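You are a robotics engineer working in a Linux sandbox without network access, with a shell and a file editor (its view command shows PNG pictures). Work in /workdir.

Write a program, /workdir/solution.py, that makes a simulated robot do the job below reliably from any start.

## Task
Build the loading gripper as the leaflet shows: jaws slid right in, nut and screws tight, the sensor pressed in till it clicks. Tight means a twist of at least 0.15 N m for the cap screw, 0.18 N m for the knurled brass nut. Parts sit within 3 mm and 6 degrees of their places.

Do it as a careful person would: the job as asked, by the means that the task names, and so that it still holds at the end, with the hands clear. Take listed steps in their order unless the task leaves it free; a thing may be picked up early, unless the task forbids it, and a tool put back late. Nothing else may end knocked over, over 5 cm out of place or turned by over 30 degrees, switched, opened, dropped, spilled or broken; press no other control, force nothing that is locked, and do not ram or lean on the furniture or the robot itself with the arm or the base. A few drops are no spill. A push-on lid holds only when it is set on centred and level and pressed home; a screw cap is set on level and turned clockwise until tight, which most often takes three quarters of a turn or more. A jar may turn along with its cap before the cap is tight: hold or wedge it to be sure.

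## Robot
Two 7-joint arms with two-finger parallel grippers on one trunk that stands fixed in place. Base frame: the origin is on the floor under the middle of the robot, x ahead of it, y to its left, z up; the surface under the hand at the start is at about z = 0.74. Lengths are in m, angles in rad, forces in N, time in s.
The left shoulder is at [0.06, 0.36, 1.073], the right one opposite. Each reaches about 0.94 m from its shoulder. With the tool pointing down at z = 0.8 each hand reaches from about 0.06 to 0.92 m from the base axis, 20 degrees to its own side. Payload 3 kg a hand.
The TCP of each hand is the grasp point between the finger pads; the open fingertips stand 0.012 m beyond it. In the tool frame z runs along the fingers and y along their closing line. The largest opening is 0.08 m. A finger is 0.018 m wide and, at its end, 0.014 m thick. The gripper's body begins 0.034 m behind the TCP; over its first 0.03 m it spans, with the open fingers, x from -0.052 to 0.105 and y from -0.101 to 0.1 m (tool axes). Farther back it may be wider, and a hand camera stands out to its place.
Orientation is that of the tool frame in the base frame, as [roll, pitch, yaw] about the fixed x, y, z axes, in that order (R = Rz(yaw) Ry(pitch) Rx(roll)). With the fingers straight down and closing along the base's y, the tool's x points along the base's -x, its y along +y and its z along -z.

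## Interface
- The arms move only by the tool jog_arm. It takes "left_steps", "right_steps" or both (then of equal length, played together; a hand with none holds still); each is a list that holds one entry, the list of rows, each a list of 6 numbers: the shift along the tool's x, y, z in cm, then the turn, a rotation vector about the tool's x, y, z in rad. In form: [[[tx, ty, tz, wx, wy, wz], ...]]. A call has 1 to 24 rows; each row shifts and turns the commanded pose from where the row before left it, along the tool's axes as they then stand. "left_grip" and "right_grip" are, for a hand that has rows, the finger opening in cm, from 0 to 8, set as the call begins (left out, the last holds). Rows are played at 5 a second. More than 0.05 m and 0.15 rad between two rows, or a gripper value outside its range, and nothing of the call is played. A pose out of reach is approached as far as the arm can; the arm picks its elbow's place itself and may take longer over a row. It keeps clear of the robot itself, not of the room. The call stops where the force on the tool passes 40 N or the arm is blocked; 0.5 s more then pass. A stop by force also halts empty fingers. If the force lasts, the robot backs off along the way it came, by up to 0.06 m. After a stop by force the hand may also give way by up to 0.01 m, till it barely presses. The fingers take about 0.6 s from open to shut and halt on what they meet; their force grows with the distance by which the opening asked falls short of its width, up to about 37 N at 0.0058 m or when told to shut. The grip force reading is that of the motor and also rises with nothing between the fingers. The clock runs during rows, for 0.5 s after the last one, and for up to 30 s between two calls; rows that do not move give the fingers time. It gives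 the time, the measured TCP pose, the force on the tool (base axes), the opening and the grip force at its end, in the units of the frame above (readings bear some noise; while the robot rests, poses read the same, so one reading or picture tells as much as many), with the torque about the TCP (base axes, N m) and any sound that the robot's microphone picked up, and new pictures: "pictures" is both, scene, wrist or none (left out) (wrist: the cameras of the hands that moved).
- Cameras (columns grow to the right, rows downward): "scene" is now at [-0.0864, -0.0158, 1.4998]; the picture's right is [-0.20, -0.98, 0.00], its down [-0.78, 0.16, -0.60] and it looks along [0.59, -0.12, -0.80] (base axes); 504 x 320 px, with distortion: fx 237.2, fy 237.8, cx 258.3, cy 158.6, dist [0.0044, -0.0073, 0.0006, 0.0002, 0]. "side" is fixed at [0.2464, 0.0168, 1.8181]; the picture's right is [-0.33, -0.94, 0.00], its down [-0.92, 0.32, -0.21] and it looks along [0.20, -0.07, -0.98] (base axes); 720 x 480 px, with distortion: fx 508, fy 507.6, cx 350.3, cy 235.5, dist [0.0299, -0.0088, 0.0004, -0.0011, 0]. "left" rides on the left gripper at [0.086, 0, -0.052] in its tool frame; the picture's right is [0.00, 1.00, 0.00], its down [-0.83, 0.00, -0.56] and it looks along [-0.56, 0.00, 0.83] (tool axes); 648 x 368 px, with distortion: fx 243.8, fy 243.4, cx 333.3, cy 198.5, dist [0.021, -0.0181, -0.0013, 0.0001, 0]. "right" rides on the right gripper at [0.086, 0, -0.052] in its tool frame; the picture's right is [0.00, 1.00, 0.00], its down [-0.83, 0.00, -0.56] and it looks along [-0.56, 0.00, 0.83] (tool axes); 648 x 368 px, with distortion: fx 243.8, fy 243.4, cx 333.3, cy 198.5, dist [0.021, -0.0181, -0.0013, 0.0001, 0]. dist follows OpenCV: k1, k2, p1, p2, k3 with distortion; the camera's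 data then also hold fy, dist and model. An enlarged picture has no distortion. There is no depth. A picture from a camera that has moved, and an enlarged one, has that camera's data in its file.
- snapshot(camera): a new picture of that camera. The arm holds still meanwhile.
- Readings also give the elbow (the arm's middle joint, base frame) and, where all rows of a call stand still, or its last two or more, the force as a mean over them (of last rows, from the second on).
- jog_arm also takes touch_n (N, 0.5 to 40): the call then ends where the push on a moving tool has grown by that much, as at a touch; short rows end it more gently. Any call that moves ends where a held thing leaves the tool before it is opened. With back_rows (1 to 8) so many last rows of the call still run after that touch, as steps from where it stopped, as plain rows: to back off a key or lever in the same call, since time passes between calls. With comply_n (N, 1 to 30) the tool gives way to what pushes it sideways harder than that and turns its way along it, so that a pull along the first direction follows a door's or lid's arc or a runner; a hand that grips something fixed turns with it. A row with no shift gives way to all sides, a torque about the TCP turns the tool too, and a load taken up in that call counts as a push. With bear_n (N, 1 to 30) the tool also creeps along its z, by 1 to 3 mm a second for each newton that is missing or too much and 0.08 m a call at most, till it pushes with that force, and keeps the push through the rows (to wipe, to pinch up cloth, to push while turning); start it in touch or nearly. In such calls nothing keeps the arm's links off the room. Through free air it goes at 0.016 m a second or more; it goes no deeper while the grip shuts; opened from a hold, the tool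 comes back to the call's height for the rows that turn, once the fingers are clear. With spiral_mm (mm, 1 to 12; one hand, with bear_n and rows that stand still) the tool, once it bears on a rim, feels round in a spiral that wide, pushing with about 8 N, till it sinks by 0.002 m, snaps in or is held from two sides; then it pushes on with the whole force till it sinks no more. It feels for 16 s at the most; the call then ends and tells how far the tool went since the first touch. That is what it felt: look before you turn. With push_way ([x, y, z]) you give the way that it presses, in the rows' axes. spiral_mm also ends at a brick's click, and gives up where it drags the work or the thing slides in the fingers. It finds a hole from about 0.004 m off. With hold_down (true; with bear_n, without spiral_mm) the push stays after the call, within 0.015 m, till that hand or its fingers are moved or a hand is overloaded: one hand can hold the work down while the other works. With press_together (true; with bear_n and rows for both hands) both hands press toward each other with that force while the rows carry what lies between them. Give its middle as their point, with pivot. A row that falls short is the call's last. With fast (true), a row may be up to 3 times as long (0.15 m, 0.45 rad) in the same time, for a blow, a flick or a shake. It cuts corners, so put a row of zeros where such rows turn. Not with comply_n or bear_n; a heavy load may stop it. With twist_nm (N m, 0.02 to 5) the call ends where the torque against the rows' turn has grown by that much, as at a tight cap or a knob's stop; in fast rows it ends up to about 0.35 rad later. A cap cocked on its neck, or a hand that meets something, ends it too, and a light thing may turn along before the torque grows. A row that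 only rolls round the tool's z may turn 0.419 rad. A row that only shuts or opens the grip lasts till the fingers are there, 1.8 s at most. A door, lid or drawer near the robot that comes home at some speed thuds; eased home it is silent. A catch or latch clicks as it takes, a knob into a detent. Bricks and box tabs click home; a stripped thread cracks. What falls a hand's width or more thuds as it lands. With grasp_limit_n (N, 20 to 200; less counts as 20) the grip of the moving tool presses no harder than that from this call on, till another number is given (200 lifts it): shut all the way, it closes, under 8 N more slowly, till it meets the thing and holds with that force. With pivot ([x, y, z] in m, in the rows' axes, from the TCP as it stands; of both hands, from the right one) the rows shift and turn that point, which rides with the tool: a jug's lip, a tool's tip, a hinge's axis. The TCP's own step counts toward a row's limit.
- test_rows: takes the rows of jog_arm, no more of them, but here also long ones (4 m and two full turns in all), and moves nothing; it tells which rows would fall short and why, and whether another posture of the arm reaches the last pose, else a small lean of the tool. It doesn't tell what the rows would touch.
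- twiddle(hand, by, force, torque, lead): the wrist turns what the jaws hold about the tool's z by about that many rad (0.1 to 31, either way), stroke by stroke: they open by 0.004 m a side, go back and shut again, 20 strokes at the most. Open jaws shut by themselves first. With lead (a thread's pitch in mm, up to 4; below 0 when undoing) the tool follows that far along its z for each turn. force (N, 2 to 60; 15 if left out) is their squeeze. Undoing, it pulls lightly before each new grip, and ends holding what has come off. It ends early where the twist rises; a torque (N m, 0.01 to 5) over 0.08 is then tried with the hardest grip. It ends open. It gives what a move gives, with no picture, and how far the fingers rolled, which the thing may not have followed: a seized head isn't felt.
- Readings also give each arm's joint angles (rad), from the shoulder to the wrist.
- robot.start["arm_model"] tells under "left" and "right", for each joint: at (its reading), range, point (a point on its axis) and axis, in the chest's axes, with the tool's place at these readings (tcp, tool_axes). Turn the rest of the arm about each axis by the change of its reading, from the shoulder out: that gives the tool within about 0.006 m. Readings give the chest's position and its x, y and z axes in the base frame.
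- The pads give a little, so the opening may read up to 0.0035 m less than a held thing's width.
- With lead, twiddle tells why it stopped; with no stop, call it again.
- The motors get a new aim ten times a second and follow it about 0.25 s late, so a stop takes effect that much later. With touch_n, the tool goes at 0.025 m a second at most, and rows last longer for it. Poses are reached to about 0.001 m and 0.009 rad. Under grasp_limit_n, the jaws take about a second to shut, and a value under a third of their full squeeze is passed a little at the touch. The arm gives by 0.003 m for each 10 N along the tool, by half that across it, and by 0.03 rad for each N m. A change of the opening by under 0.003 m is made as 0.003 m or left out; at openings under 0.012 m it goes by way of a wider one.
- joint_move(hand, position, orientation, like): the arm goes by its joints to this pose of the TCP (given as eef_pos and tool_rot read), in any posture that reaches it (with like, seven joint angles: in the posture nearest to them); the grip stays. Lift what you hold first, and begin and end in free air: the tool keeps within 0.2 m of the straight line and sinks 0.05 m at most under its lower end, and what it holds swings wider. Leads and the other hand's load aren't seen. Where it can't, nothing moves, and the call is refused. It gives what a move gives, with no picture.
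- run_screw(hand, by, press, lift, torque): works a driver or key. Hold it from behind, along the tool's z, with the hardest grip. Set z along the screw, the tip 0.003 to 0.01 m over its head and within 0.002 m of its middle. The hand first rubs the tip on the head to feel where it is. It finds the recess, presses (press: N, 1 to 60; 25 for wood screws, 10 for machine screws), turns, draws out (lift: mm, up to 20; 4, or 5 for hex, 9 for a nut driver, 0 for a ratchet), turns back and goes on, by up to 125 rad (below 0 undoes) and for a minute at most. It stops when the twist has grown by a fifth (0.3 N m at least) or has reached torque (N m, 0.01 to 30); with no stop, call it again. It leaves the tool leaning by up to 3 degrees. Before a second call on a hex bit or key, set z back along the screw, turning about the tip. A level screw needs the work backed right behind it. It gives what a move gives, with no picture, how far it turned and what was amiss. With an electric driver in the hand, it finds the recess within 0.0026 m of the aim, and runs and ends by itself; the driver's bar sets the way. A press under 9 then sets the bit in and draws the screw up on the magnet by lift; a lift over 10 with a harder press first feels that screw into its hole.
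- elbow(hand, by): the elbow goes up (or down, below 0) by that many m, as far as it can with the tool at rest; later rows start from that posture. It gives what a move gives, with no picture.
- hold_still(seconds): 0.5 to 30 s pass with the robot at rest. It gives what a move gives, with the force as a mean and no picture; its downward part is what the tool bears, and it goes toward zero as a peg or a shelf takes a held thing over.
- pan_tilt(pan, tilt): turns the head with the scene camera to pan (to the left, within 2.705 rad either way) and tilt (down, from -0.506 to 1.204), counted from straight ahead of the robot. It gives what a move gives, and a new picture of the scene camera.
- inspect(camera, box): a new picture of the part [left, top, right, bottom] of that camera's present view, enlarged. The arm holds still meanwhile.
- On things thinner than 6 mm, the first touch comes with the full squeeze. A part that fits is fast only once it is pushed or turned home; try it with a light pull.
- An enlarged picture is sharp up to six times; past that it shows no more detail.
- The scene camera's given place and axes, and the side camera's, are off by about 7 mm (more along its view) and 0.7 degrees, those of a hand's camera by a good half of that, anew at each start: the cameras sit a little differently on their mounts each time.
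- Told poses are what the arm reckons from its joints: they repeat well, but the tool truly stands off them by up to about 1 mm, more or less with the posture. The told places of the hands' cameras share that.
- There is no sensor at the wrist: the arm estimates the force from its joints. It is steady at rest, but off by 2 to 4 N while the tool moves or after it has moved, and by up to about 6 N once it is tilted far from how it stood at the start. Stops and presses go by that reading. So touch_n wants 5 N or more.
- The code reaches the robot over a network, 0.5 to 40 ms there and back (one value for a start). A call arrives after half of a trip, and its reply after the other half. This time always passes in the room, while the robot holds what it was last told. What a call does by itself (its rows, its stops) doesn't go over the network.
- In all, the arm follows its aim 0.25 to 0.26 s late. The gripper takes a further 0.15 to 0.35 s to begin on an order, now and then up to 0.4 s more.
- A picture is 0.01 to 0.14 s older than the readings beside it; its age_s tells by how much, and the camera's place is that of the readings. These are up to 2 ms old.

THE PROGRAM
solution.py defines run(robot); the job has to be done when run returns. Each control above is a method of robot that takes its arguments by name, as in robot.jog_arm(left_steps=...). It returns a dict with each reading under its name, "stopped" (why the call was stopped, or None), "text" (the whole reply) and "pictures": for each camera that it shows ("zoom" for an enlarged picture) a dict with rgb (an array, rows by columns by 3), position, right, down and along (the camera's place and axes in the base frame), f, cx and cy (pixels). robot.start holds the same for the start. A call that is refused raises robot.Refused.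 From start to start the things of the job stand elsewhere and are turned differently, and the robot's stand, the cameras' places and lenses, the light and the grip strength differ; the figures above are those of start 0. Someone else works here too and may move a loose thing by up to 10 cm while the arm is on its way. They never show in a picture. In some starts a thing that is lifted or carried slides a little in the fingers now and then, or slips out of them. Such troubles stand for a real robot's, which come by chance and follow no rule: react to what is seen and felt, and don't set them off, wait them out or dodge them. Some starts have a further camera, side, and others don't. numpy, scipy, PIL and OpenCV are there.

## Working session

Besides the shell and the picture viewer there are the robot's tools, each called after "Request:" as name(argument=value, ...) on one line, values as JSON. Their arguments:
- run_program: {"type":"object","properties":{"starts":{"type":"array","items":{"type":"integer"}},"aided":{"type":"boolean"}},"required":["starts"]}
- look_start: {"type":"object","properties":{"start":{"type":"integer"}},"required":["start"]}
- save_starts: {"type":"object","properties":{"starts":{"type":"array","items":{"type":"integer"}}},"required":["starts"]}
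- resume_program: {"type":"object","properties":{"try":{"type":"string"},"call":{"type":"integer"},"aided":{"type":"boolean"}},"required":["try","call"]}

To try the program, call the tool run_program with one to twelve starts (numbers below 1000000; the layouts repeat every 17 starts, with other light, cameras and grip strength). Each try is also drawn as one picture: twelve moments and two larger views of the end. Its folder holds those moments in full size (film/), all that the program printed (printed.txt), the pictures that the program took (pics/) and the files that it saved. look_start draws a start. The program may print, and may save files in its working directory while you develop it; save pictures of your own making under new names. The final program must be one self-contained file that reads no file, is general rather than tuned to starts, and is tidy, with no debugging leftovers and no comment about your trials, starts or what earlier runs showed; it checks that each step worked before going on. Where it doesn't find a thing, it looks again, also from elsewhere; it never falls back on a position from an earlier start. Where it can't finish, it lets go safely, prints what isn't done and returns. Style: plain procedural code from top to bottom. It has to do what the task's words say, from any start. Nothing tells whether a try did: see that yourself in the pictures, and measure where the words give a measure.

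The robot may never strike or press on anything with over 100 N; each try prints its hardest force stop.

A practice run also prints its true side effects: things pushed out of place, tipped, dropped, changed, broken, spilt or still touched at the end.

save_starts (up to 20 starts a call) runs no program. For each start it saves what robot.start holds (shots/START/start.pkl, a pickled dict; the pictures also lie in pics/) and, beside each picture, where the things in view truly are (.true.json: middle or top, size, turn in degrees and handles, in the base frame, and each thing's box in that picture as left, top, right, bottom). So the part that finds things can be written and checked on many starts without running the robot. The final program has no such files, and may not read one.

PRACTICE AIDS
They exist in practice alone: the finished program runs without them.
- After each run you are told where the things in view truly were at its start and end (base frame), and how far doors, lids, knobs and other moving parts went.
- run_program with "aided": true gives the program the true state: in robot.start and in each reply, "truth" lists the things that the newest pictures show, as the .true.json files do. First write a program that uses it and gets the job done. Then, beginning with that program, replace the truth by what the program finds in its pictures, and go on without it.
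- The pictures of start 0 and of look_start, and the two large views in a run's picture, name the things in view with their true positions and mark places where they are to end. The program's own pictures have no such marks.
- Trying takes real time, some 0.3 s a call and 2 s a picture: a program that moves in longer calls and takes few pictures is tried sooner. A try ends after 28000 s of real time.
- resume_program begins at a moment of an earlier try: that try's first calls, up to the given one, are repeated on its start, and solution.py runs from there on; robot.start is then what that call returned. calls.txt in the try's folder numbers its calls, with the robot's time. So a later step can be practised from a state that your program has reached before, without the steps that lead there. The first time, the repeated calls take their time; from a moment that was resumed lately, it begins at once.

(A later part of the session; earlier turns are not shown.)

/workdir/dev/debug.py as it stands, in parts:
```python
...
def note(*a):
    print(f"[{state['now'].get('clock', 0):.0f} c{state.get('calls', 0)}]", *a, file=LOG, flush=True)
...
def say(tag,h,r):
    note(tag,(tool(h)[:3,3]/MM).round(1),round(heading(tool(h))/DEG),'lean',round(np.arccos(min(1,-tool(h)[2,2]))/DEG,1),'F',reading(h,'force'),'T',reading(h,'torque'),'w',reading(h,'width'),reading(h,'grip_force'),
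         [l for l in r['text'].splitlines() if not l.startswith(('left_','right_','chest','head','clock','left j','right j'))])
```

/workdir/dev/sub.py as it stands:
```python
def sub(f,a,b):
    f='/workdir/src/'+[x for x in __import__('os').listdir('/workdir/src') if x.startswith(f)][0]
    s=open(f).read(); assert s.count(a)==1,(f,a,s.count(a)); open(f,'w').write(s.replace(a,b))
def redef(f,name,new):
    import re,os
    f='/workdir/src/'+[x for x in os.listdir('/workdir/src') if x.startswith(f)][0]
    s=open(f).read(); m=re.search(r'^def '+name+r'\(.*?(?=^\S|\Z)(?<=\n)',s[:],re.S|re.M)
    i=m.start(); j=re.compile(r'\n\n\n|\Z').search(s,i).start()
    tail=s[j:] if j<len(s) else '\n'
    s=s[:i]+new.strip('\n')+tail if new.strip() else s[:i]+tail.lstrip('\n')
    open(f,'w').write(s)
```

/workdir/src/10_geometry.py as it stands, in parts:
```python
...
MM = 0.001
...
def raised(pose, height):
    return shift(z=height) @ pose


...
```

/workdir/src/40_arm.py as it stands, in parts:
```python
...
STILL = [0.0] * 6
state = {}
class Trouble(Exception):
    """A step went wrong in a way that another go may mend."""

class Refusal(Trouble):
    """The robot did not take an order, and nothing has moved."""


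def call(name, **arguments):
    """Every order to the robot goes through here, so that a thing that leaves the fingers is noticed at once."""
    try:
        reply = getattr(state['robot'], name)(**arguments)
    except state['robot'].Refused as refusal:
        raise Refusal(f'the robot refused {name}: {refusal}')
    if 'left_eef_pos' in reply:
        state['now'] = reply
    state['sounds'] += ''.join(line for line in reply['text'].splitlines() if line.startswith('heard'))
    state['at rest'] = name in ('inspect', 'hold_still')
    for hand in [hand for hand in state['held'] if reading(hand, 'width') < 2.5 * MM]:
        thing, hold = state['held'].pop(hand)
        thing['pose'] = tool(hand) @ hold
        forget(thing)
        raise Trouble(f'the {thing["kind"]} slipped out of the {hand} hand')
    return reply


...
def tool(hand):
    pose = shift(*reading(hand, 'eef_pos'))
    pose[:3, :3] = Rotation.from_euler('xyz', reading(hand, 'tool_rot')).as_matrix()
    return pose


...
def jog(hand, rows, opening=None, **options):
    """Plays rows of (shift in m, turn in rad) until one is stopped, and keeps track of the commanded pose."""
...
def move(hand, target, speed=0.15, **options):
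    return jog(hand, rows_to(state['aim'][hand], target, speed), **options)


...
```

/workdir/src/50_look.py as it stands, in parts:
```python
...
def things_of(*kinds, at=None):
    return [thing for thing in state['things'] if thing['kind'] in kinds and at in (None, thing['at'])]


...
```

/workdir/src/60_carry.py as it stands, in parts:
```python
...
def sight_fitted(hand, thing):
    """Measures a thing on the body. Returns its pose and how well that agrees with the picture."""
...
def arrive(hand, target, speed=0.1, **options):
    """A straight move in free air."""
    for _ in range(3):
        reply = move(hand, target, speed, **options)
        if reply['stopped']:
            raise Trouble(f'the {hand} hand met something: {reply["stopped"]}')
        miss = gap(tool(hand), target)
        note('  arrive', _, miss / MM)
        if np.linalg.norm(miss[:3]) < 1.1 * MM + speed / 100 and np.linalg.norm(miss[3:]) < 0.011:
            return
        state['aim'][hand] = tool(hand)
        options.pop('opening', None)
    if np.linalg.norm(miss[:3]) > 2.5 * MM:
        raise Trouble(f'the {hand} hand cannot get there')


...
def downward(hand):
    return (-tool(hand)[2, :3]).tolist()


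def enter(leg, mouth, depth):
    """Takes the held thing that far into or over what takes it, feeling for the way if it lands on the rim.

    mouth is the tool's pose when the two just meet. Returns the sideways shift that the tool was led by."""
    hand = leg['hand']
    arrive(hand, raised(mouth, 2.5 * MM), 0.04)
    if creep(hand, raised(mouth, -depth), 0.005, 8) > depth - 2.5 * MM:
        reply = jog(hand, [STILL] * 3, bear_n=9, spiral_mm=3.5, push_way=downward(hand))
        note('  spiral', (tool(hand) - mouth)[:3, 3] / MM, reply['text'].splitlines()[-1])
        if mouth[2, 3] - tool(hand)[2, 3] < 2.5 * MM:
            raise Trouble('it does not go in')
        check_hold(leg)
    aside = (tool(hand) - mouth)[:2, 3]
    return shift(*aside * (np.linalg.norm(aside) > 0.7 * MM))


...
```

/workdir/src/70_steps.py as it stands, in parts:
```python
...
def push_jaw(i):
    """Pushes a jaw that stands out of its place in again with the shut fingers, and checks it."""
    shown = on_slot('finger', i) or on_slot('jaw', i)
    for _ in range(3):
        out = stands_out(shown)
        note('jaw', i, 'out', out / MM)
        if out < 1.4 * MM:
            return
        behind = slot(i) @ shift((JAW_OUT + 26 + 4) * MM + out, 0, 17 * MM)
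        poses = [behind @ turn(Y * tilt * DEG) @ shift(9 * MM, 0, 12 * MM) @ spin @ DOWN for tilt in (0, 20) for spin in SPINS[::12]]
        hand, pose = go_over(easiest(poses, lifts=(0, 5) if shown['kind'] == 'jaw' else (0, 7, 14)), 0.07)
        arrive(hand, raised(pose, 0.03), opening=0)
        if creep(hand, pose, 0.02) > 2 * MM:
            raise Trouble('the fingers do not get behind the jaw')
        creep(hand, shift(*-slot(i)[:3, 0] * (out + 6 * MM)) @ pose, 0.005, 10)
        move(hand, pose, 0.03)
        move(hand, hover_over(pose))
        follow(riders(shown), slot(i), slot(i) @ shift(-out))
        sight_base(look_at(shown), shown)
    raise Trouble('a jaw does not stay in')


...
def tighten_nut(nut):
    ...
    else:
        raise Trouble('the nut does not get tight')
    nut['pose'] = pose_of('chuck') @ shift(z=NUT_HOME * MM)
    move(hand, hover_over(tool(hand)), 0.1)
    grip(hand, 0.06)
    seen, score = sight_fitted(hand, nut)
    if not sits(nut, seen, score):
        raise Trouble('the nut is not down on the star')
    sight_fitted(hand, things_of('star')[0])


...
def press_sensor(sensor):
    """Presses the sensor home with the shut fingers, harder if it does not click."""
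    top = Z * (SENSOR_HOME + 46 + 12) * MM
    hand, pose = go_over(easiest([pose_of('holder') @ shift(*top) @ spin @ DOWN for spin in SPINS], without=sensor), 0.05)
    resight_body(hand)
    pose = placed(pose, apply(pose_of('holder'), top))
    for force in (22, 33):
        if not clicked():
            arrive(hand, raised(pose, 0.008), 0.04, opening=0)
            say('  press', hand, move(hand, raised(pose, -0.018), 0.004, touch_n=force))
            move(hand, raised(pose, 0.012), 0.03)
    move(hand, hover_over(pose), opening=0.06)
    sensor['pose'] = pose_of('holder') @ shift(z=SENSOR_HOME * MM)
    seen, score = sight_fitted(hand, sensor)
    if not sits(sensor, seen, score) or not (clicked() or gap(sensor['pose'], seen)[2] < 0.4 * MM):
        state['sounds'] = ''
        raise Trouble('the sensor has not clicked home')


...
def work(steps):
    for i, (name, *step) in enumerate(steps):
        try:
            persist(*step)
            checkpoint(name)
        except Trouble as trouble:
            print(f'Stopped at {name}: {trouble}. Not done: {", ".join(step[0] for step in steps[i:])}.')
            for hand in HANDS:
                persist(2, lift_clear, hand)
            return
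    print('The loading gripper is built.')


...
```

```bash
cd /workdir && cat > /tmp/ed.py <<'EOF'
exec(open('dev/sub.py').read())
redef('10','lean','')
sub('40','''class Refusal(Trouble):
    """The robot did not take an order, and nothing has moved."""
''','''class Refusal(Trouble):
    """The robot did not take an order, and nothing has moved."""


class Slip(Trouble):
    """A held thing has left the fingers."""
''')
sub('40',"raise Trouble(f'the {thing[\"kind\"]} slipped out","raise Slip(f'the {thing[\"kind\"]} slipped out")
sub('50',"""        except Trouble as trouble:
            print(f'One view""","""        except Slip:
            raise
        except Trouble as trouble:
            print(f'One view""")
sub('60',"""        except Trouble as trouble:
            print(f'Trouble: {trouble}.')
            note('TROUBLE', trouble)
""","""        except (Trouble, LookupError, ValueError) as trouble:  # the last two: a thing or a fit that a step counts on is missing
            print(f'Trouble: {trouble}.')
            note('TROUBLE', trouble, '' if isinstance(trouble, Trouble) else 'BUG ' + __import__('traceback').format_exc())
""")
sub('60',"""    for _ in range(3):
        reply = move(hand, target, speed, **options)""","""    for _ in range(3):
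        reply = move(hand, target, speed, **options)""")
sub('60',"note('  arrive', _, miss / MM)","note('  arrive', miss / MM)")
sub('60',"""        reply = jog(hand, [STILL] * 3, bear_n=9, spiral_mm=3.5, push_way=downward(hand))
        note('  spiral', (tool(hand) - mouth)[:3, 3] / MM, reply['text'].splitlines()[-1])""","""        jog(hand, [STILL] * 3, bear_n=9, spiral_mm=3.5, push_way=downward(hand))
        note('  spiral', (tool(hand) - mouth)[:3, 3] / MM, state['now']['text'].splitlines()[-1])""")
sub('70',"""            say('  press', hand, move(hand, raised(pose, -0.018), 0.004, touch_n=force))
""","""            move(hand, raised(pose, -0.018), 0.004, touch_n=force)
            say('  press', hand, state['now'])
""")
sub('70',"""    sight_fitted(hand, things_of('star')[0])
""","")
EOF
python3 /tmp/ed.py
cat > dev/clean.py <<'EOF'
"""Joins the sources without the debugging calls: clean.py OUT"""
import ast, glob, sys
text = ''.join(open(f).read() for f in sorted(glob.glob('/workdir/src/[0-9]*.py')))
drop = set()
for node in ast.walk(ast.parse(text)):
    if isinstance(node, ast.Expr) and isinstance(node.value, ast.Call) and getattr(node.value.func, 'id', '') in ('note', 'show', 'keep', 'say', 'checkpoint'):
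        drop |= set(range(node.lineno, node.end_lineno + 1))
out = ''.join(l for i, l in enumerate(text.splitlines(True), 1) if i not in drop)
tree = ast.parse(out)
open(sys.argv[1], 'w').write(out)
names = [n.id for n in ast.walk(tree) if isinstance(n, ast.Name) and isinstance(n.ctx, ast.Load)]
for n in tree.body:
    for name in [n.name] if isinstance(n, (ast.FunctionDef, ast.ClassDef)) else [m.id for t in getattr(n, 'targets', []) for m in ast.walk(t) if isinstance(m, ast.Name)]:
        if name not in names: print('unused', name)
for f in ast.walk(tree):
    if isinstance(f, ast.FunctionDef):
        loads = {n.id for n in ast.walk(f) if isinstance(n, ast.Name) and isinstance(n.ctx, ast.Load)}
        stores = {n.id for n in ast.walk(f) if isinstance(n, ast.Name) and isinstance(n.ctx, ast.Store)} | {a.arg for a in f.args.args}
        if stores - loads - {'_'}: print('unused in', f.name, stores - loads - {'_'})
print(len(out.splitlines()), 'lines; longest', max(map(len, out.splitlines())))
EOF
python3 dev/clean.py /tmp/clean.py; cat src/20_shapes.py src/25_parts.py
```

```text
unused run
2362 lines; longest 155


# ---------------------------------------------------------------- shapes of the things (given in mm)
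# A shape holds sample points on its sharp edges, rows for the outlines of its round faces,
# convex solids with their colours, and a filling of points inside them.

def new_shape(step=1.0):
    return {'step': step, 'edges': [], 'rounds': [], 'solids': []}


def add_line(shape, a, b):
    a, b = np.array(a, float), np.array(b, float)
    n = max(1, int(np.linalg.norm(b - a) / shape['step']))
    for s in (np.arange(n) + 0.5) / n:
        shape['edges'].append(np.r_[(a + s * (b - a)) * MM, unit(b - a)])


def add_path(shape, points, closed=True):
    points = list(points)
    for a, b in zip(points, points[1:] + points[:1] if closed else points[1:]):
        add_line(shape, a, b)


def add_circle(shape, r, z, x=0.0, y=0.0, step=None):
    n = max(16, int(2 * np.pi * r / (step or shape['step'])))
    for a in np.arange(n) * 2 * np.pi / n:
        c, s = np.cos(a), np.sin(a)
        shape['edges'].append(np.array([(x + r * c) * MM, (y + r * s) * MM, z * MM, -s, c, 0]))


def add_solid(shape, points, colour):
    points = np.array(points, float) * MM
    hull = ConvexHull(points)
    planes = np.unique(np.round(hull.equations, 6), axis=0)
    shape['solids'].append({'points': points[hull.vertices], 'planes': planes, 'colour': colour})


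def add_box(shape, xs, ys, zs, colour):
    add_solid(shape, [(x, y, z) for x in xs for y in ys for z in zs], colour)


def add_prism(shape, low, high, colour):
    """Convex prism between two outlines, with all its edges."""
    add_path(shape, low)
    add_path(shape, high)
    for a, b in zip(low, high):
        add_line(shape, a, b)
    add_solid(shape, list(low) + list(high), colour)


def add_cone(shape, a, b, r0, r1):
    """The outline of a round face between two points on its axis."""
    a, b = np.array(a, float), np.array(b, float)
    length = np.linalg.norm(b - a)
    n = int(length / shape['step'])
    for s in (np.arange(n) + 0.5) / max(n, 1):
        shape['rounds'].append(np.r_[(a + s * (b - a)) * MM, unit(b - a), (r0 + s * (r1 - r0)) * MM, (r0 - r1) / length])


def add_round(shape, profile, colour, x=0.0, y=0.0, rims=None):
    """Convex turned piece from (radius, height) pairs, bottom first; rims picks its sharp circles."""
    for i in range(len(profile)) if rims is None else rims:
        add_circle(shape, *profile[i], x, y)
    for (r0, z0), (r1, z1) in zip(profile, profile[1:]):
        add_cone(shape, (x, y, z0), (x, y, z1), r0, r1)
    around = np.arange(20) * np.pi / 10
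    add_solid(shape, [(x + r * np.cos(a), y + r * np.sin(a), z) for r, z in profile for a in around], colour)


def level(outline, z):
    return [(x, y, z) for x, y in outline]


def spun(outline, angle):
    c, s = np.cos(angle), np.sin(angle)
    return [(c * x - s * y, s * x + c * y) for x, y in outline]


def finish(shape):
    shape['edges'] = np.array(shape['edges']).reshape(-1, 6)
    shape['rounds'] = np.array(shape['rounds']).reshape(-1, 8)
    shape['corners'] = np.vstack([solid['points'] for solid in shape['solids']])
    shape['middle'] = (shape['corners'].min(0) + shape['corners'].max(0)) / 2
    shape['radius'] = np.linalg.norm(shape['corners'] - shape['middle'], axis=1).max()
    cloud = np.random.default_rng(0).uniform(shape['corners'].min(0), shape['corners'].max(0), (3000, 3))
    colours = np.full(len(cloud), '', object)
    for solid in shape['solids']:
        colours[(cloud @ solid['planes'][:, :3].T + solid['planes'][:, 3]).max(1) < 0] = solid['colour']
    shape['cloud'] = cloud[colours != ''][:400]
    cloud, colours = shape['cloud'][:60], colours[colours != ''][:60]
    shape['filling'] = {colour: cloud[colours == colour] for colour in sorted(set(colours), key=list(colours).count)[::-1]}
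    return shape


CHUCK_FLOOR = 56.3 * MM
HOLDER_OUT = 101.5 * MM


def chuck_shape():
    """The round body; z = 0 is the floor of its slots, x runs out along one of them."""
    shape = new_shape(2.0)
    add_round(shape, [(76, -8.4), (76, -1.6), (75.2, -0.8)], 'slate', rims=[0, 1])
    add_round(shape, [(64, -56), (64, -8.8)], 'slate', rims=[])
    add_round(shape, [(7, -0.8), (7, 48.7), (6, 49.7)], 'steel', rims=[1])
    add_round(shape, [(4, 49.7), (4, 61.3), (3, 62.3)], 'steel', rims=[2])
    for k in range(3):
        for half, inner, z0, z1 in ((13.7, 20.5, -0.8, 6.25), (9.6, 17.3, 6.25, 13.3)):
            a = np.arcsin(half / 63.9)
            arc = [(63.9 * np.cos(t), 63.9 * np.sin(t)) for t in np.linspace(a, 120 * DEG - a, 25)]
            outline = spun([(inner, half)] + arc + spun([(inner, -half)], 120 * DEG), k * 120 * DEG)
            add_solid(shape, level(outline[::2], z0) + level(outline[::2], z1)
                      + level([outline[1], outline[-2]], z0) + level([outline[1], outline[-2]], z1), 'slate')
            add_path(shape, level(outline, z0))
            if z0 > 0:
                add_path(shape, level(outline, z1))
            for corner in outline[:2] + outline[-2:]:
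                add_line(shape, corner + (z0,), corner + (z1,))
    return finish(shape)


def holder_shape():
    """The sensor's socket; x points away from the body."""
    shape = new_shape()
    add_round(shape, [(11, 0), (11, 56.9), (10.2, 57.7)], 'slate', rims=[1])
    add_circle(shape, 7.6, 57.7)
    add_circle(shape, 6.3, 56.4)
    return finish(shape)


def plate_shape():
    """The base plate with the socket's arm, in the socket's axes."""
    shape = new_shape(3.0)
    outline = [(x - 101.5, y) for x, y in spun([(69, 69), (-69, 69), (-69, -69), (69, -69)], -120 * DEG)]
    add_prism(shape, level(outline, 0), level(outline, 10), 'slate')
    add_box(shape, (-40, 0), (-7, 7), (0, 17), 'slate')
    return finish(shape)


def sleeve_shape(radius, height, colour):
    shape = new_shape()
    add_round(shape, [(radius - 1.2, 0), (radius, 1.2), (radius, height - 1.2), (radius - 1.2, height)], colour)
    for z, into in ((0, 1.2), (height, -1.2)):
        add_circle(shape, 8.55, z)
        add_circle(shape, 7.35, z + into)
    shape['solids'] = []
    for k in range(10):
        add_solid(shape, [(r * np.cos(a), r * np.sin(a), z) for a in (2 * k + np.array([-0.3, 1, 2.3])) * 18 * DEG
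                          for r, z in ((7.9, 1.2), (9.1, 0), (radius - 1.2, 0), (radius, 1.2), (radius, height - 1.2),
                                       (radius - 1.2, height), (9.1, height), (7.9, height - 1.2))
                          if r > 10 or abs(a - (2 * k + 1) * 18 * DEG) > 0.1], colour)
    return finish(shape)


def nut_shape():
    shape = new_shape()
    add_round(shape, [(12.5, 0), (13.3, 1), (13.3, 11), (12.5, 12)], 'brass', rims=[0, 3])
    add_circle(shape, 4.85, 0)
    add_circle(shape, 4.85, 12)
    return finish(shape)


def star_shape():
    shape = new_shape()
    add_round(shape, [(11.5, 0), (12, 0.45), (12, 12.45), (11.4, 13.05)], 'steel', rims=[1, 2, 3])
    for radius, z in ((7.35, 0.45), (7.35, 12.55), (7.8, 13.05)):
        add_circle(shape, radius, z)
    for k in range(3):
        outline = spun([(9, 5.5), (43.7, 4.3), (45.7, 0), (43.7, -4.3), (9, -5.5)], k * 120 * DEG)
        add_prism(shape, level(outline, 0.45), level(outline, 3.95), 'steel')
    return finish(shape)


def jaw_shape():
    """x runs from the nose to the end with the pin."""
    shape = new_shape()
    for half, nose, z0, z1 in ((12.8, 11.3, 0, 6.1), (9.05, 7, 6.1, 27)):
        outline = [(26, half), (-22, half), (-26, nose), (-26, -nose), (-22, -half), (26, -half)]
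        add_prism(shape, level(outline, z0), level(outline, z1), 'steel')
    add_circle(shape, 4, 27, x=6, step=0.5)
    add_round(shape, [(3, 27), (3, 32.7), (1.7, 34)], 'steel', x=19)
    return finish(shape)


def finger_shape():
    """The origin lies under the screw hole, x runs from the upright to the pin hole."""
    shape = new_shape()
    outline = [(20, 0), (20, 9.5), (-16.9, 9.5), (-16.9, 39.6), (-20.9, 50), (-26, 50), (-26, 0)]
    for y in (-11, 11):
        add_path(shape, [(x, y, z) for x, z in outline])
    for x, z in outline:
        add_line(shape, (x, -11, z), (x, 11, z))
    add_box(shape, (-26, 20), (-11, 11), (0, 9.5), 'red')
    add_solid(shape, [(x, y, z) for x, z in outline[3:] + [(-16.9, 0)] for y in (-11, 11)], 'red')
    pad = [(-26, 9.1), (-27.4, 9.1), (-27.4, -9.1), (-26, -9.1)]
    add_prism(shape, level(pad, 34.3), level(pad, 49.3), 'steel')
    for z in (0, 9.5):
        add_circle(shape, 4.45, z, step=0.6)
        add_circle(shape, 3.3, z, x=13, step=0.6)
    return finish(shape)


def screw_shape():
    shape = new_shape(0.5)
    add_round(shape, [(2.7, 0), (3.9, 1.3), (3.9, 17)], 'black', rims=[0])
    add_round(shape, [(6.5, 17), (6.5, 25)], 'black')
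    return finish(shape)


def sensor_shape():
    shape = new_shape(0.7)
    add_round(shape, [(4.6, 0), (6, 1.4), (6, 20)], 'steel', rims=[0, 1])
    add_round(shape, [(9, 20), (9.5, 20.5), (9.5, 24.5), (9, 25)], 'steel')
    add_round(shape, [(8, 25), (8, 44), (6, 46)], 'green')
    return finish(shape)


RACK_TOP = 28
SCREW_HOLES = (-65, -25, 15)
SENSOR_HOLE = 62


def rack_shape():
    shape = new_shape(2.0)
    outline = [(85, 20), (-85, 20), (-85, -20), (85, -20)]
    add_prism(shape, level(outline, 0), level(outline, RACK_TOP), 'wood')
    for x in SCREW_HOLES:
        add_circle(shape, 4.26, RACK_TOP, x=x, step=0.6)
    add_circle(shape, 6.5, RACK_TOP, x=SENSOR_HOLE, step=0.6)
    return finish(shape)


KEY_SEAT = 6


def add_key(shape, tip):
    outline = [(3.4 * np.sin(a), 3.4 * np.cos(a)) for a in np.arange(6) * 60 * DEG]
    add_prism(shape, level(outline, tip), level(outline, tip + 85.6), 'black')
    cores = np.array([(x, y, tip + z) for x in (-31.2, 31.2) for y in (-4.3, 4.3) for z in (90.2, 100.6)])
    for i, a in enumerate(cores):
        for b in cores[:i]:
            if np.sum(a != b) == 1:
                add_cone(shape, a, b, 4.6, 4.6)
    ball = 4.71 * unit(np.array([(x, y, z) for x in (-1, 0, 1) for y in (-1, 0, 1) for z in (-1, 0, 1)], float))
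    add_solid(shape, (cores[:, None] + ball).reshape(-1, 3), 'orange')


def key_shape():
    """The hex key; the origin is its tip, x runs along its handle."""
    shape = new_shape(0.8)
    add_key(shape, 0)
    return finish(shape)


def stand_shape(with_key):
    shape = new_shape(1.5)
    outline = [(24.8, 24.8), (-24.8, 24.8), (-24.8, -24.8), (24.8, -24.8)]
    add_prism(shape, level(outline, 0), level(outline, 40), 'steel')
    add_circle(shape, 4.26, 40, step=0.6)
    if with_key:
        add_key(shape, KEY_SEAT)
    return finish(shape)


def leaflet_shape():
    """The origin is the middle of its lower edge, x points behind it."""
    shape = new_shape(5.0)
    add_solid(shape, [(x, y, z) for x, z in ((0, 0), (134, 266), (193, 0)) for y in (-210, 210)], 'paper')
    add_path(shape, [(134, -210, 266), (0, -210, 0), (0, 210, 0), (134, 210, 266)], closed=False)
    return finish(shape)


SHAPES = {'chuck': chuck_shape(), 'holder': holder_shape(), 'plate': plate_shape(), 'rack': rack_shape(),
          'key': key_shape(), 'stand': stand_shape(False), 'stand with key': stand_shape(True),
          'leaflet': leaflet_shape(), 'ring': sleeve_shape(16, 24, 'bronze'),
          'buffer': sleeve_shape(13, 14, 'blue'), 'nut': nut_shape(), 'star': star_shape(), 'jaw': jaw_shape(),
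          'finger': finger_shape(), 'screw': screw_shape(), 'sensor': sensor_shape()}
```

```bash
cd /workdir && python3 dev/clean.py solution.py
```

```text
unused run
2362 lines; longest 155
```

Request:
run_program(starts=[18,28,29,30])

```text
start 18: the program ran to its end; ended at 1265 s after 847 calls; force stops 0; side effects: none; picture: runs/046_start18/film.png
truly, at the start (base frame, m): base jaw middle [0.539, 0.157, 0.757], turned -8.0 degrees; gripper finger middle [0.377, -0.058, 0.765], turned -38.0 degrees; base jaw middle [0.629, 0.215, 0.757], turned 20.0 degrees; gripper finger middle [0.423, 0.118, 0.765], turned -130.0 degrees; base jaw middle [0.531, 0.312, 0.757], turned 8.0 degrees; gripper finger middle [0.417, 0.189, 0.765], turned -171.0 degrees; bronze ring middle [0.528, 0.233, 0.752], turned 86.0 degrees; blue buffer middle [0.297, 0.086, 0.747], turned 153.0 degrees; pusher star middle [0.472, -0.126, 0.747], turned 3.0 degrees; cap screw middle [0.38, -0.196, 0.745], turned -62.0 degrees; cap screw middle [0.52, -0.226, 0.746], turned 42.0 degrees; cap screw middle [0.364, -0.386, 0.745], turned 150.0 degrees; knurled brass nut middle [0.352, -0.259, 0.746], turned 121.0 degrees; green sensor middle [0.514, -0.464, 0.749], turned 54.0 degrees; cross-handled hex key middle [0.579, -0.168, 0.798], turned -83.0 degrees; leaflet middle [0.742, -0.085, 0.873], turned -89.0 degrees
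truly, at the end (base frame, m): base jaw middle [0.468, -0.02, 0.813], turned 180.0 degrees; gripper finger middle [0.533, 0.018, 0.848], turned 63.0 degrees; base jaw middle [0.531, -0.056, 0.813], turned -61.0 degrees; gripper finger middle [0.466, -0.021, 0.848], turned 179.0 degrees; base jaw middle [0.531, 0.017, 0.813], turned 59.0 degrees; gripper finger middle [0.532, -0.058, 0.848], turned -61.0 degrees; bronze ring middle [0.51, -0.02, 0.808], turned 93.0 degrees; blue buffer middle [0.51, -0.02, 0.827], turned 131.0 degrees; pusher star middle [0.506, -0.01, 0.84], turned 24.0 degrees; cap screw middle [0.534, 0.022, 0.828], turned -39.0 degrees; cap screw middle [0.534, -0.061, 0.828], turned 159.0 degrees; cap screw middle [0.462, -0.02, 0.828], turned 84.0 degrees; knurled brass nut middle [0.51, -0.02, 0.853], turned 148.0 degrees; green sensor middle [0.459, 0.068, 0.801], turned 153.0 degrees; screw rack middle [0.46, -0.29, 0.754], turned -90.0 degrees; plated sleeve middle [0.375, -0.71, 0.769], turned -16.0 degrees
The loading gripper is built.

start 28: the program ran to its end; ended at 1407 s after 905 calls; force stops 0; side effects: none; picture: runs/046_start28/film.png
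truly, at the start (base frame, m): base jaw middle [0.394, 0.006, 0.757], turned -101.0 degrees; gripper finger middle [0.55, 0.095, 0.765], turned 25.0 degrees; base jaw middle [0.409, 0.292, 0.757], turned -89.0 degrees; gripper finger middle [0.347, 0.267, 0.765], turned -56.0 degrees; base jaw middle [0.405, 0.207, 0.757], turned -85.0 degrees; gripper finger middle [0.541, 0.299, 0.765], turned 31.0 degrees; bronze ring middle [0.43, 0.388, 0.752], turned -77.0 degrees; blue buffer middle [0.471, 0.217, 0.747], turned 9.0 degrees; pusher star middle [0.331, 0.136, 0.747], turned 88.0 degrees; cap screw middle [0.55, -0.207, 0.745], turned 154.0 degrees; cap screw middle [0.311, -0.215, 0.745], turned 40.0 degrees; cap screw middle [0.402, -0.254, 0.745], turned 179.0 degrees; knurled brass nut middle [0.358, -0.355, 0.746], turned 75.0 degrees; green sensor middle [0.458, -0.419, 0.749], turned -147.0 degrees; cross-handled hex key middle [0.594, -0.295, 0.798], turned -55.0 degrees; key stand middle [0.594, -0.295, 0.76], turned -55.0 degrees
truly, at the end (base frame, m): base jaw middle [0.531, -0.056, 0.813], turned -61.0 degrees; gripper finger middle [0.532, -0.058, 0.848], turned -61.0 degrees; base jaw middle [0.468, -0.02, 0.813], turned 179.0 degrees; gripper finger middle [0.466, -0.02, 0.848], turned 178.0 degrees; base jaw middle [0.531, 0.017, 0.813], turned 59.0 degrees; gripper finger middle [0.533, 0.019, 0.848], turned 59.0 degrees; bronze ring middle [0.51, -0.02, 0.808], turned 177.0 degrees; blue buffer middle [0.51, -0.02, 0.827], turned -16.0 degrees; pusher star middle [0.505, -0.011, 0.84], turned 28.0 degrees; cap screw middle [0.534, 0.022, 0.828], turned -63.0 degrees; cap screw middle [0.534, -0.061, 0.828], turned -145.0 degrees;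 cap screw middle [0.462, -0.02, 0.828], turned 64.0 degrees; knurled brass nut middle [0.51, -0.02, 0.853], turned 121.0 degrees; green sensor middle [0.459, 0.068, 0.801], turned -169.0 degrees; cross-handled hex key middle [0.593, -0.293, 0.799], turned -55.0 degrees; screw rack middle [0.46, -0.29, 0.754], turned -90.0 degrees
Trouble: the nut is not where it was.
The loading gripper is built.

start 29: the program ran to its end; ended at 1385 s after 903 calls; force stops 0; side effects: none; picture: runs/046_start29/film.png
truly, at the start (base frame, m): base jaw middle [0.519, 0.221, 0.757], turned -50.0 degrees; gripper finger middle [0.59, 0.311, 0.765], turned -111.0 degrees; base jaw middle [0.719, 0.268, 0.757], turned 60.0 degrees; gripper finger middle [0.421, 0.179, 0.765], turned -96.0 degrees; base jaw middle [0.664, 0.211, 0.757], turned 179.0 degrees; gripper finger middle [0.683, 0.13, 0.765], turned 75.0 degrees; bronze ring middle [0.429, 0.257, 0.752], turned -57.0 degrees; blue buffer middle [0.408, 0.073, 0.747], turned 129.0 degrees; pusher star middle [0.592, 0.128, 0.747], turned -104.0 degrees; cap screw middle [0.606, -0.174, 0.746], turned -157.0 degrees; cap screw middle [0.408, -0.097, 0.745], turned 154.0 degrees; cap screw middle [0.496, -0.204, 0.745], turned -101.0 degrees; knurled brass nut middle [0.44, -0.189, 0.746], turned 155.0 degrees; green sensor middle [0.682, -0.357, 0.749], turned -57.0 degrees; cross-handled hex key middle [0.677, -0.276, 0.798], turned -91.0 degrees; key stand middle [0.677, -0.276, 0.76], turned -91.0 degrees
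truly, at the end (base frame, m): base jaw middle [0.568, -0.02, 0.813], turned 179.0 degrees; gripper finger middle [0.566, -0.02, 0.848], turned 179.0 degrees; base jaw middle [0.631, -0.056, 0.813], turned -61.0 degrees; gripper finger middle [0.631, -0.058, 0.848], turned -60.0 degrees; base jaw middle [0.631, 0.017, 0.813], turned 59.0 degrees; gripper finger middle [0.633, 0.018, 0.848], turned 60.0 degrees; bronze ring middle [0.61, -0.02, 0.808], turned -175.0 degrees; blue buffer middle [0.61, -0.02, 0.827], turned 144.0 degrees; pusher star middle [0.62, -0.02, 0.84], turned -91.0 degrees; cap screw middle [0.634, -0.061, 0.828], turned -131.0 degrees; cap screw middle [0.634, 0.022, 0.828], turned -7.0 degrees; cap screw middle [0.562, -0.02, 0.828], turned 97.0 degrees; knurled brass nut middle [0.61, -0.02, 0.853], turned 155.0 degrees; green sensor middle [0.559, 0.068, 0.801], turned 108.0 degrees; plated sleeve middle [0.475, -0.71, 0.769], turned -16.0 degrees; screw rack middle [0.56, -0.29, 0.754], turned -90.0 degrees
The loading gripper is built.

start 30: the program ran to its end; ended at 1409 s after 909 calls; force stops 0; side effects: none; picture: runs/046_start30/film.png
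truly, at the start (base frame, m): base jaw middle [0.545, 0.159, 0.757], turned 64.0 degrees; gripper finger middle [0.513, -0.091, 0.765], turned -157.0 degrees; base jaw middle [0.49, 0.188, 0.757], turned 93.0 degrees; gripper finger middle [0.765, 0.38, 0.765], turned -27.0 degrees; base jaw middle [0.444, 0.401, 0.757], turned -90.0 degrees; gripper finger middle [0.675, 0.287, 0.765], turned -157.0 degrees; bronze ring middle [0.361, 0.117, 0.752], turned -122.0 degrees; blue buffer middle [0.458, 0.049, 0.747], turned 100.0 degrees; pusher star middle [0.372, -0.095, 0.747], turned 147.0 degrees; cap screw middle [0.591, -0.093, 0.745], turned -169.0 degrees; cap screw middle [0.655, -0.195, 0.745], turned -133.0 degrees; cap screw middle [0.425, -0.243, 0.745], turned 151.0 degrees; knurled brass nut middle [0.416, -0.194, 0.746], turned 44.0 degrees; green sensor middle [0.499, -0.398, 0.749], turned 74.0 degrees; cross-handled hex key middle [0.67, -0.096, 0.798], turned -54.0 degrees; screw rack middle [0.51, -0.24, 0.754], turned -90.0 degrees
truly, at the end (base frame, m): base jaw middle [0.518, 0.03, 0.813], turned 180.0 degrees; gripper finger middle [0.581, -0.008, 0.848], turned -60.0 degrees; base jaw middle [0.581, 0.066, 0.813], turned 59.0 degrees; gripper finger middle [0.516, 0.03, 0.848], turned 180.0 degrees; base jaw middle [0.581, -0.006, 0.813], turned -61.0 degrees; gripper finger middle [0.582, 0.068, 0.848], turned 59.0 degrees; bronze ring middle [0.56, 0.03, 0.808], turned -135.0 degrees; blue buffer middle [0.56, 0.03, 0.827], turned 143.0 degrees; pusher star middle [0.555, 0.021, 0.84], turned 149.0 degrees; cap screw middle [0.583, -0.011, 0.828], turned 164.0 degrees; cap screw middle [0.512, 0.03, 0.828], turned 68.0 degrees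; cap screw middle [0.584, 0.071, 0.828], turned 55.0 degrees; knurled brass nut middle [0.56, 0.03, 0.853], turned 70.0 degrees; green sensor middle [0.509, 0.118, 0.801], turned 147.0 degrees; plated sleeve middle [0.425, -0.66, 0.769], turned -16.0 degrees; plated sleeve middle [0.497, -0.66, 0.769], turned 95.0 degrees
Trouble: the jaw slipped out of the left hand.
Trouble: the jaw slipped out of the left hand.
Trouble: the jaw has slid in the fingers.
The loading gripper is built.
```

View /workdir/runs/046_start30/film.png

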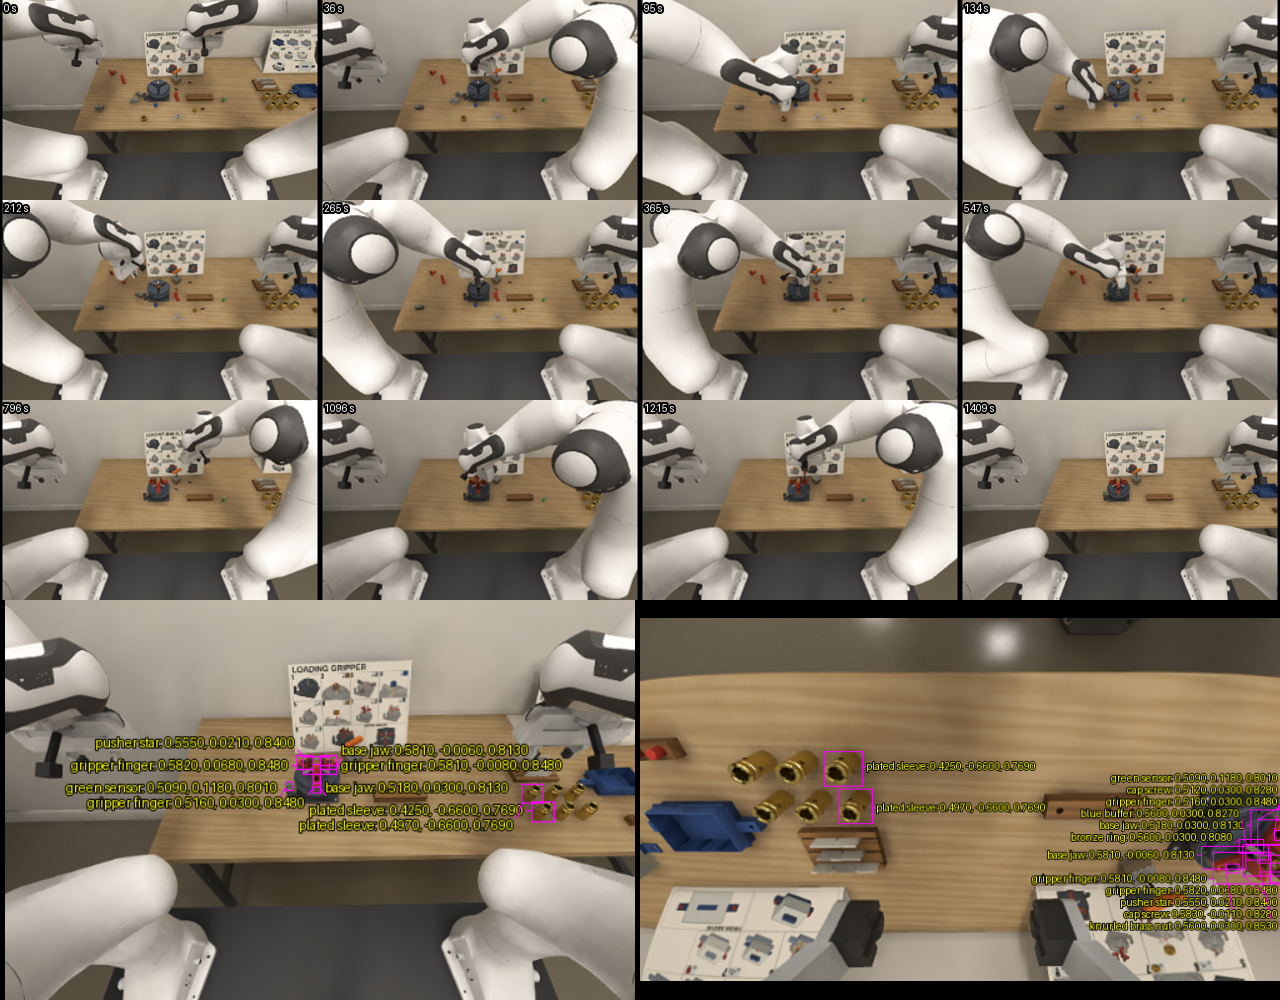

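```bash
cd /workdir && cp solution.py old/clean_046.py && ls runs/046_start30 runs/046_start30/film && df -h /workdir | tail -1 && du -sh runs
```

```text
runs/046_start30:
calls.txt
film
film.png
pics
printed.txt
solution.py

runs/046_start30/film:
00_0s.png
01_36s.png
02_95s.png
03_134s.png
04_212s.png
05_265s.png
06_365s.png
07_547s.png
08_796s.png
09_1096s.png
10_1215s.png
11_1409s.png
/dev/vda        252G   15G   67G  18% /
14G	runs
```

```bash
cd /workdir && for d in runs/04[0-5]_start* runs/03[5-9]_start*; do [ -f $d/log.txt ] && echo "$d $(grep 'fitted star' $d/log.txt | sed 's/.*fitted star//; s/[][]/ /g' | awk '{printf "%6.1f (%s) ", $6*0.0573, $7}')  twist: $(grep '  twist' $d/log.txt | awk '{printf "%.2f ", $4}')"; done
```

```text
runs/040_start10   -0.2 (0.87)   -1.4 (0.89)   twist: 0.22 
runs/040_start11   twist: 
runs/040_start12   -0.2 (0.73)   -1.6 (0.83)   twist: 0.37 
runs/040_start13    0.1 (0.8)   -1.5 (0.87)   twist: 0.27 
runs/040_start8   -0.1 (0.78)   -1.3 (0.86)   twist: 0.27 
runs/040_start9   -0.2 (0.8)   -2.0 (0.86)   twist: 0.61 
runs/041_start11    0.2 (0.75)   -3.8 (0.9)   twist: 0.19 0.17 0.28 
runs/041_start14   -0.4 (0.84)   -2.8 (0.67)   twist: 0.15 0.15 0.18 0.19 
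runs/041_start15    0.2 (0.87)   -1.6 (0.77)   twist: 0.35 
runs/041_start16    0.3 (0.76)   -1.7 (0.78)   twist: 0.37 
runs/041_start17   -0.3 (0.84)   -1.5 (0.84)   twist: 0.26 
runs/041_start19    3.3 (0.84)   -1.1 (0.88)   twist: 0.39 
runs/041_start20   -0.1 (0.87)   -1.7 (0.82)   twist: 0.44 
runs/041_start21   -0.2 (0.87)   -1.6 (0.92)   twist: 0.24 
runs/042_start11   twist: 
runs/042_start14   twist: 
runs/042_start2   twist: 
runs/042_start4   twist: 
runs/043_start11   twist: 
runs/043_start14   twist: 
runs/043_start2   twist: 
runs/043_start5   twist: 
runs/044_start11   twist: 
runs/044_start14   twist: 
runs/044_start2   twist: 
runs/044_start5   twist: 
runs/045_start22    0.3 (0.85)   -2.0 (0.88)   twist: 0.30 
runs/045_start23    0.5 (0.83)   -1.6 (0.82)   twist: 0.48 
runs/045_start24   -0.2 (0.85)   -1.5 (0.83)   twist: 0.32 
runs/045_start25   -0.4 (0.73)   -1.0 (0.85)   twist: 0.26 
runs/045_start26   twist: 
runs/045_start27   -0.2 (0.8)   -1.4 (0.87)   twist: 0.66 
runs/045_start31    0.3 (0.8)   -1.1 (0.89)   twist: 0.29 
runs/045_start32    0.2 (0.88)   -1.5 (0.76)   twist: 0.57 
runs/035_start1   twist: 
runs/035_start2   -0.3 (0.86)   -1.1 (0.8)   twist: 0.27 
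runs/035_start3   -0.0 (0.89)   -1.8 (0.87)   twist: 0.50 
runs/035_start4   -0.2 (0.81)   -0.6 (0.9)   twist: 0.21 
runs/035_start5   twist: 
runs/035_start6   twist: 
runs/035_start7    0.1 (0.86)   -1.6 (0.87)   twist: 0.41 
runs/035_start8   -0.1 (0.77)   -2.4 (0.89)   twist: 0.16 0.09 0.20 
runs/037_start1    0.7 (0.86)   -1.8 (0.84)   twist: 0.62 
runs/037_start3   -0.4 (0.88)   -1.4 (0.91)   twist: 0.44 
runs/037_start5    0.1 (0.83)   -1.8 (0.89)   twist: 0.38 
runs/037_start6    5.0 (0.85)    4.9 (0.76)   -1.7 (0.87)   twist: 0.52 
runs/037_start7   -0.3 (0.86)   -1.5 (0.87)   twist: 0.45 
runs/037_start8   -0.0 (0.78)   -1.4 (0.85)   twist: 0.31 
runs/038_start3   twist: 
runs/039_start3   twist: 
```

```bash
cd /workdir && ls v | head -50; ls start0 start0/pics; grep -n 'twiddle' runs/045_start22/log.txt | cut -c1-600
```

```text
a.png
b.png
bodyfit.pkl
leaf.png
o1.txt
o2.txt
side0.png
side1.png
side2.png
start0:
pics

start0/pics:
000_left.json
000_left.png
000_right.json
000_right.png
000_scene.json
000_scene.png
000_side.json
000_side.png
220:[527 c338]   twiddle [509.8 -20.  865.1] -80 lean 0.3 F [-0.8 -0.8  0.2] T [ 0.1  -0.09 -0.16] w 0.0386 0.1 ['fingers rolled: 18.675', 'strokes: 7']
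222:[590 c340]   twiddle [509.7 -20.1 861. ] -80 lean 0.8 F [-0.1  0.7  0. ] T [-0.07 -0.11 -0.09] w 0.0386 0.0 ['fingers rolled: 15.708', 'strokes: 6']
224:[613 c342] STOP twiddle the twist at the wrist rose to the torque asked for
225:[613 c342]   twiddle [509.9 -19.  859.8] 75 lean 0.1 F [-1.4  0.4 -0.3] T [-0.03 -0.21 -0.13] w 0.0386 0.0 ['fingers rolled: 0.192', 'strokes: 2', 'stopped: the twist at the wrist rose to the torque asked for']
```

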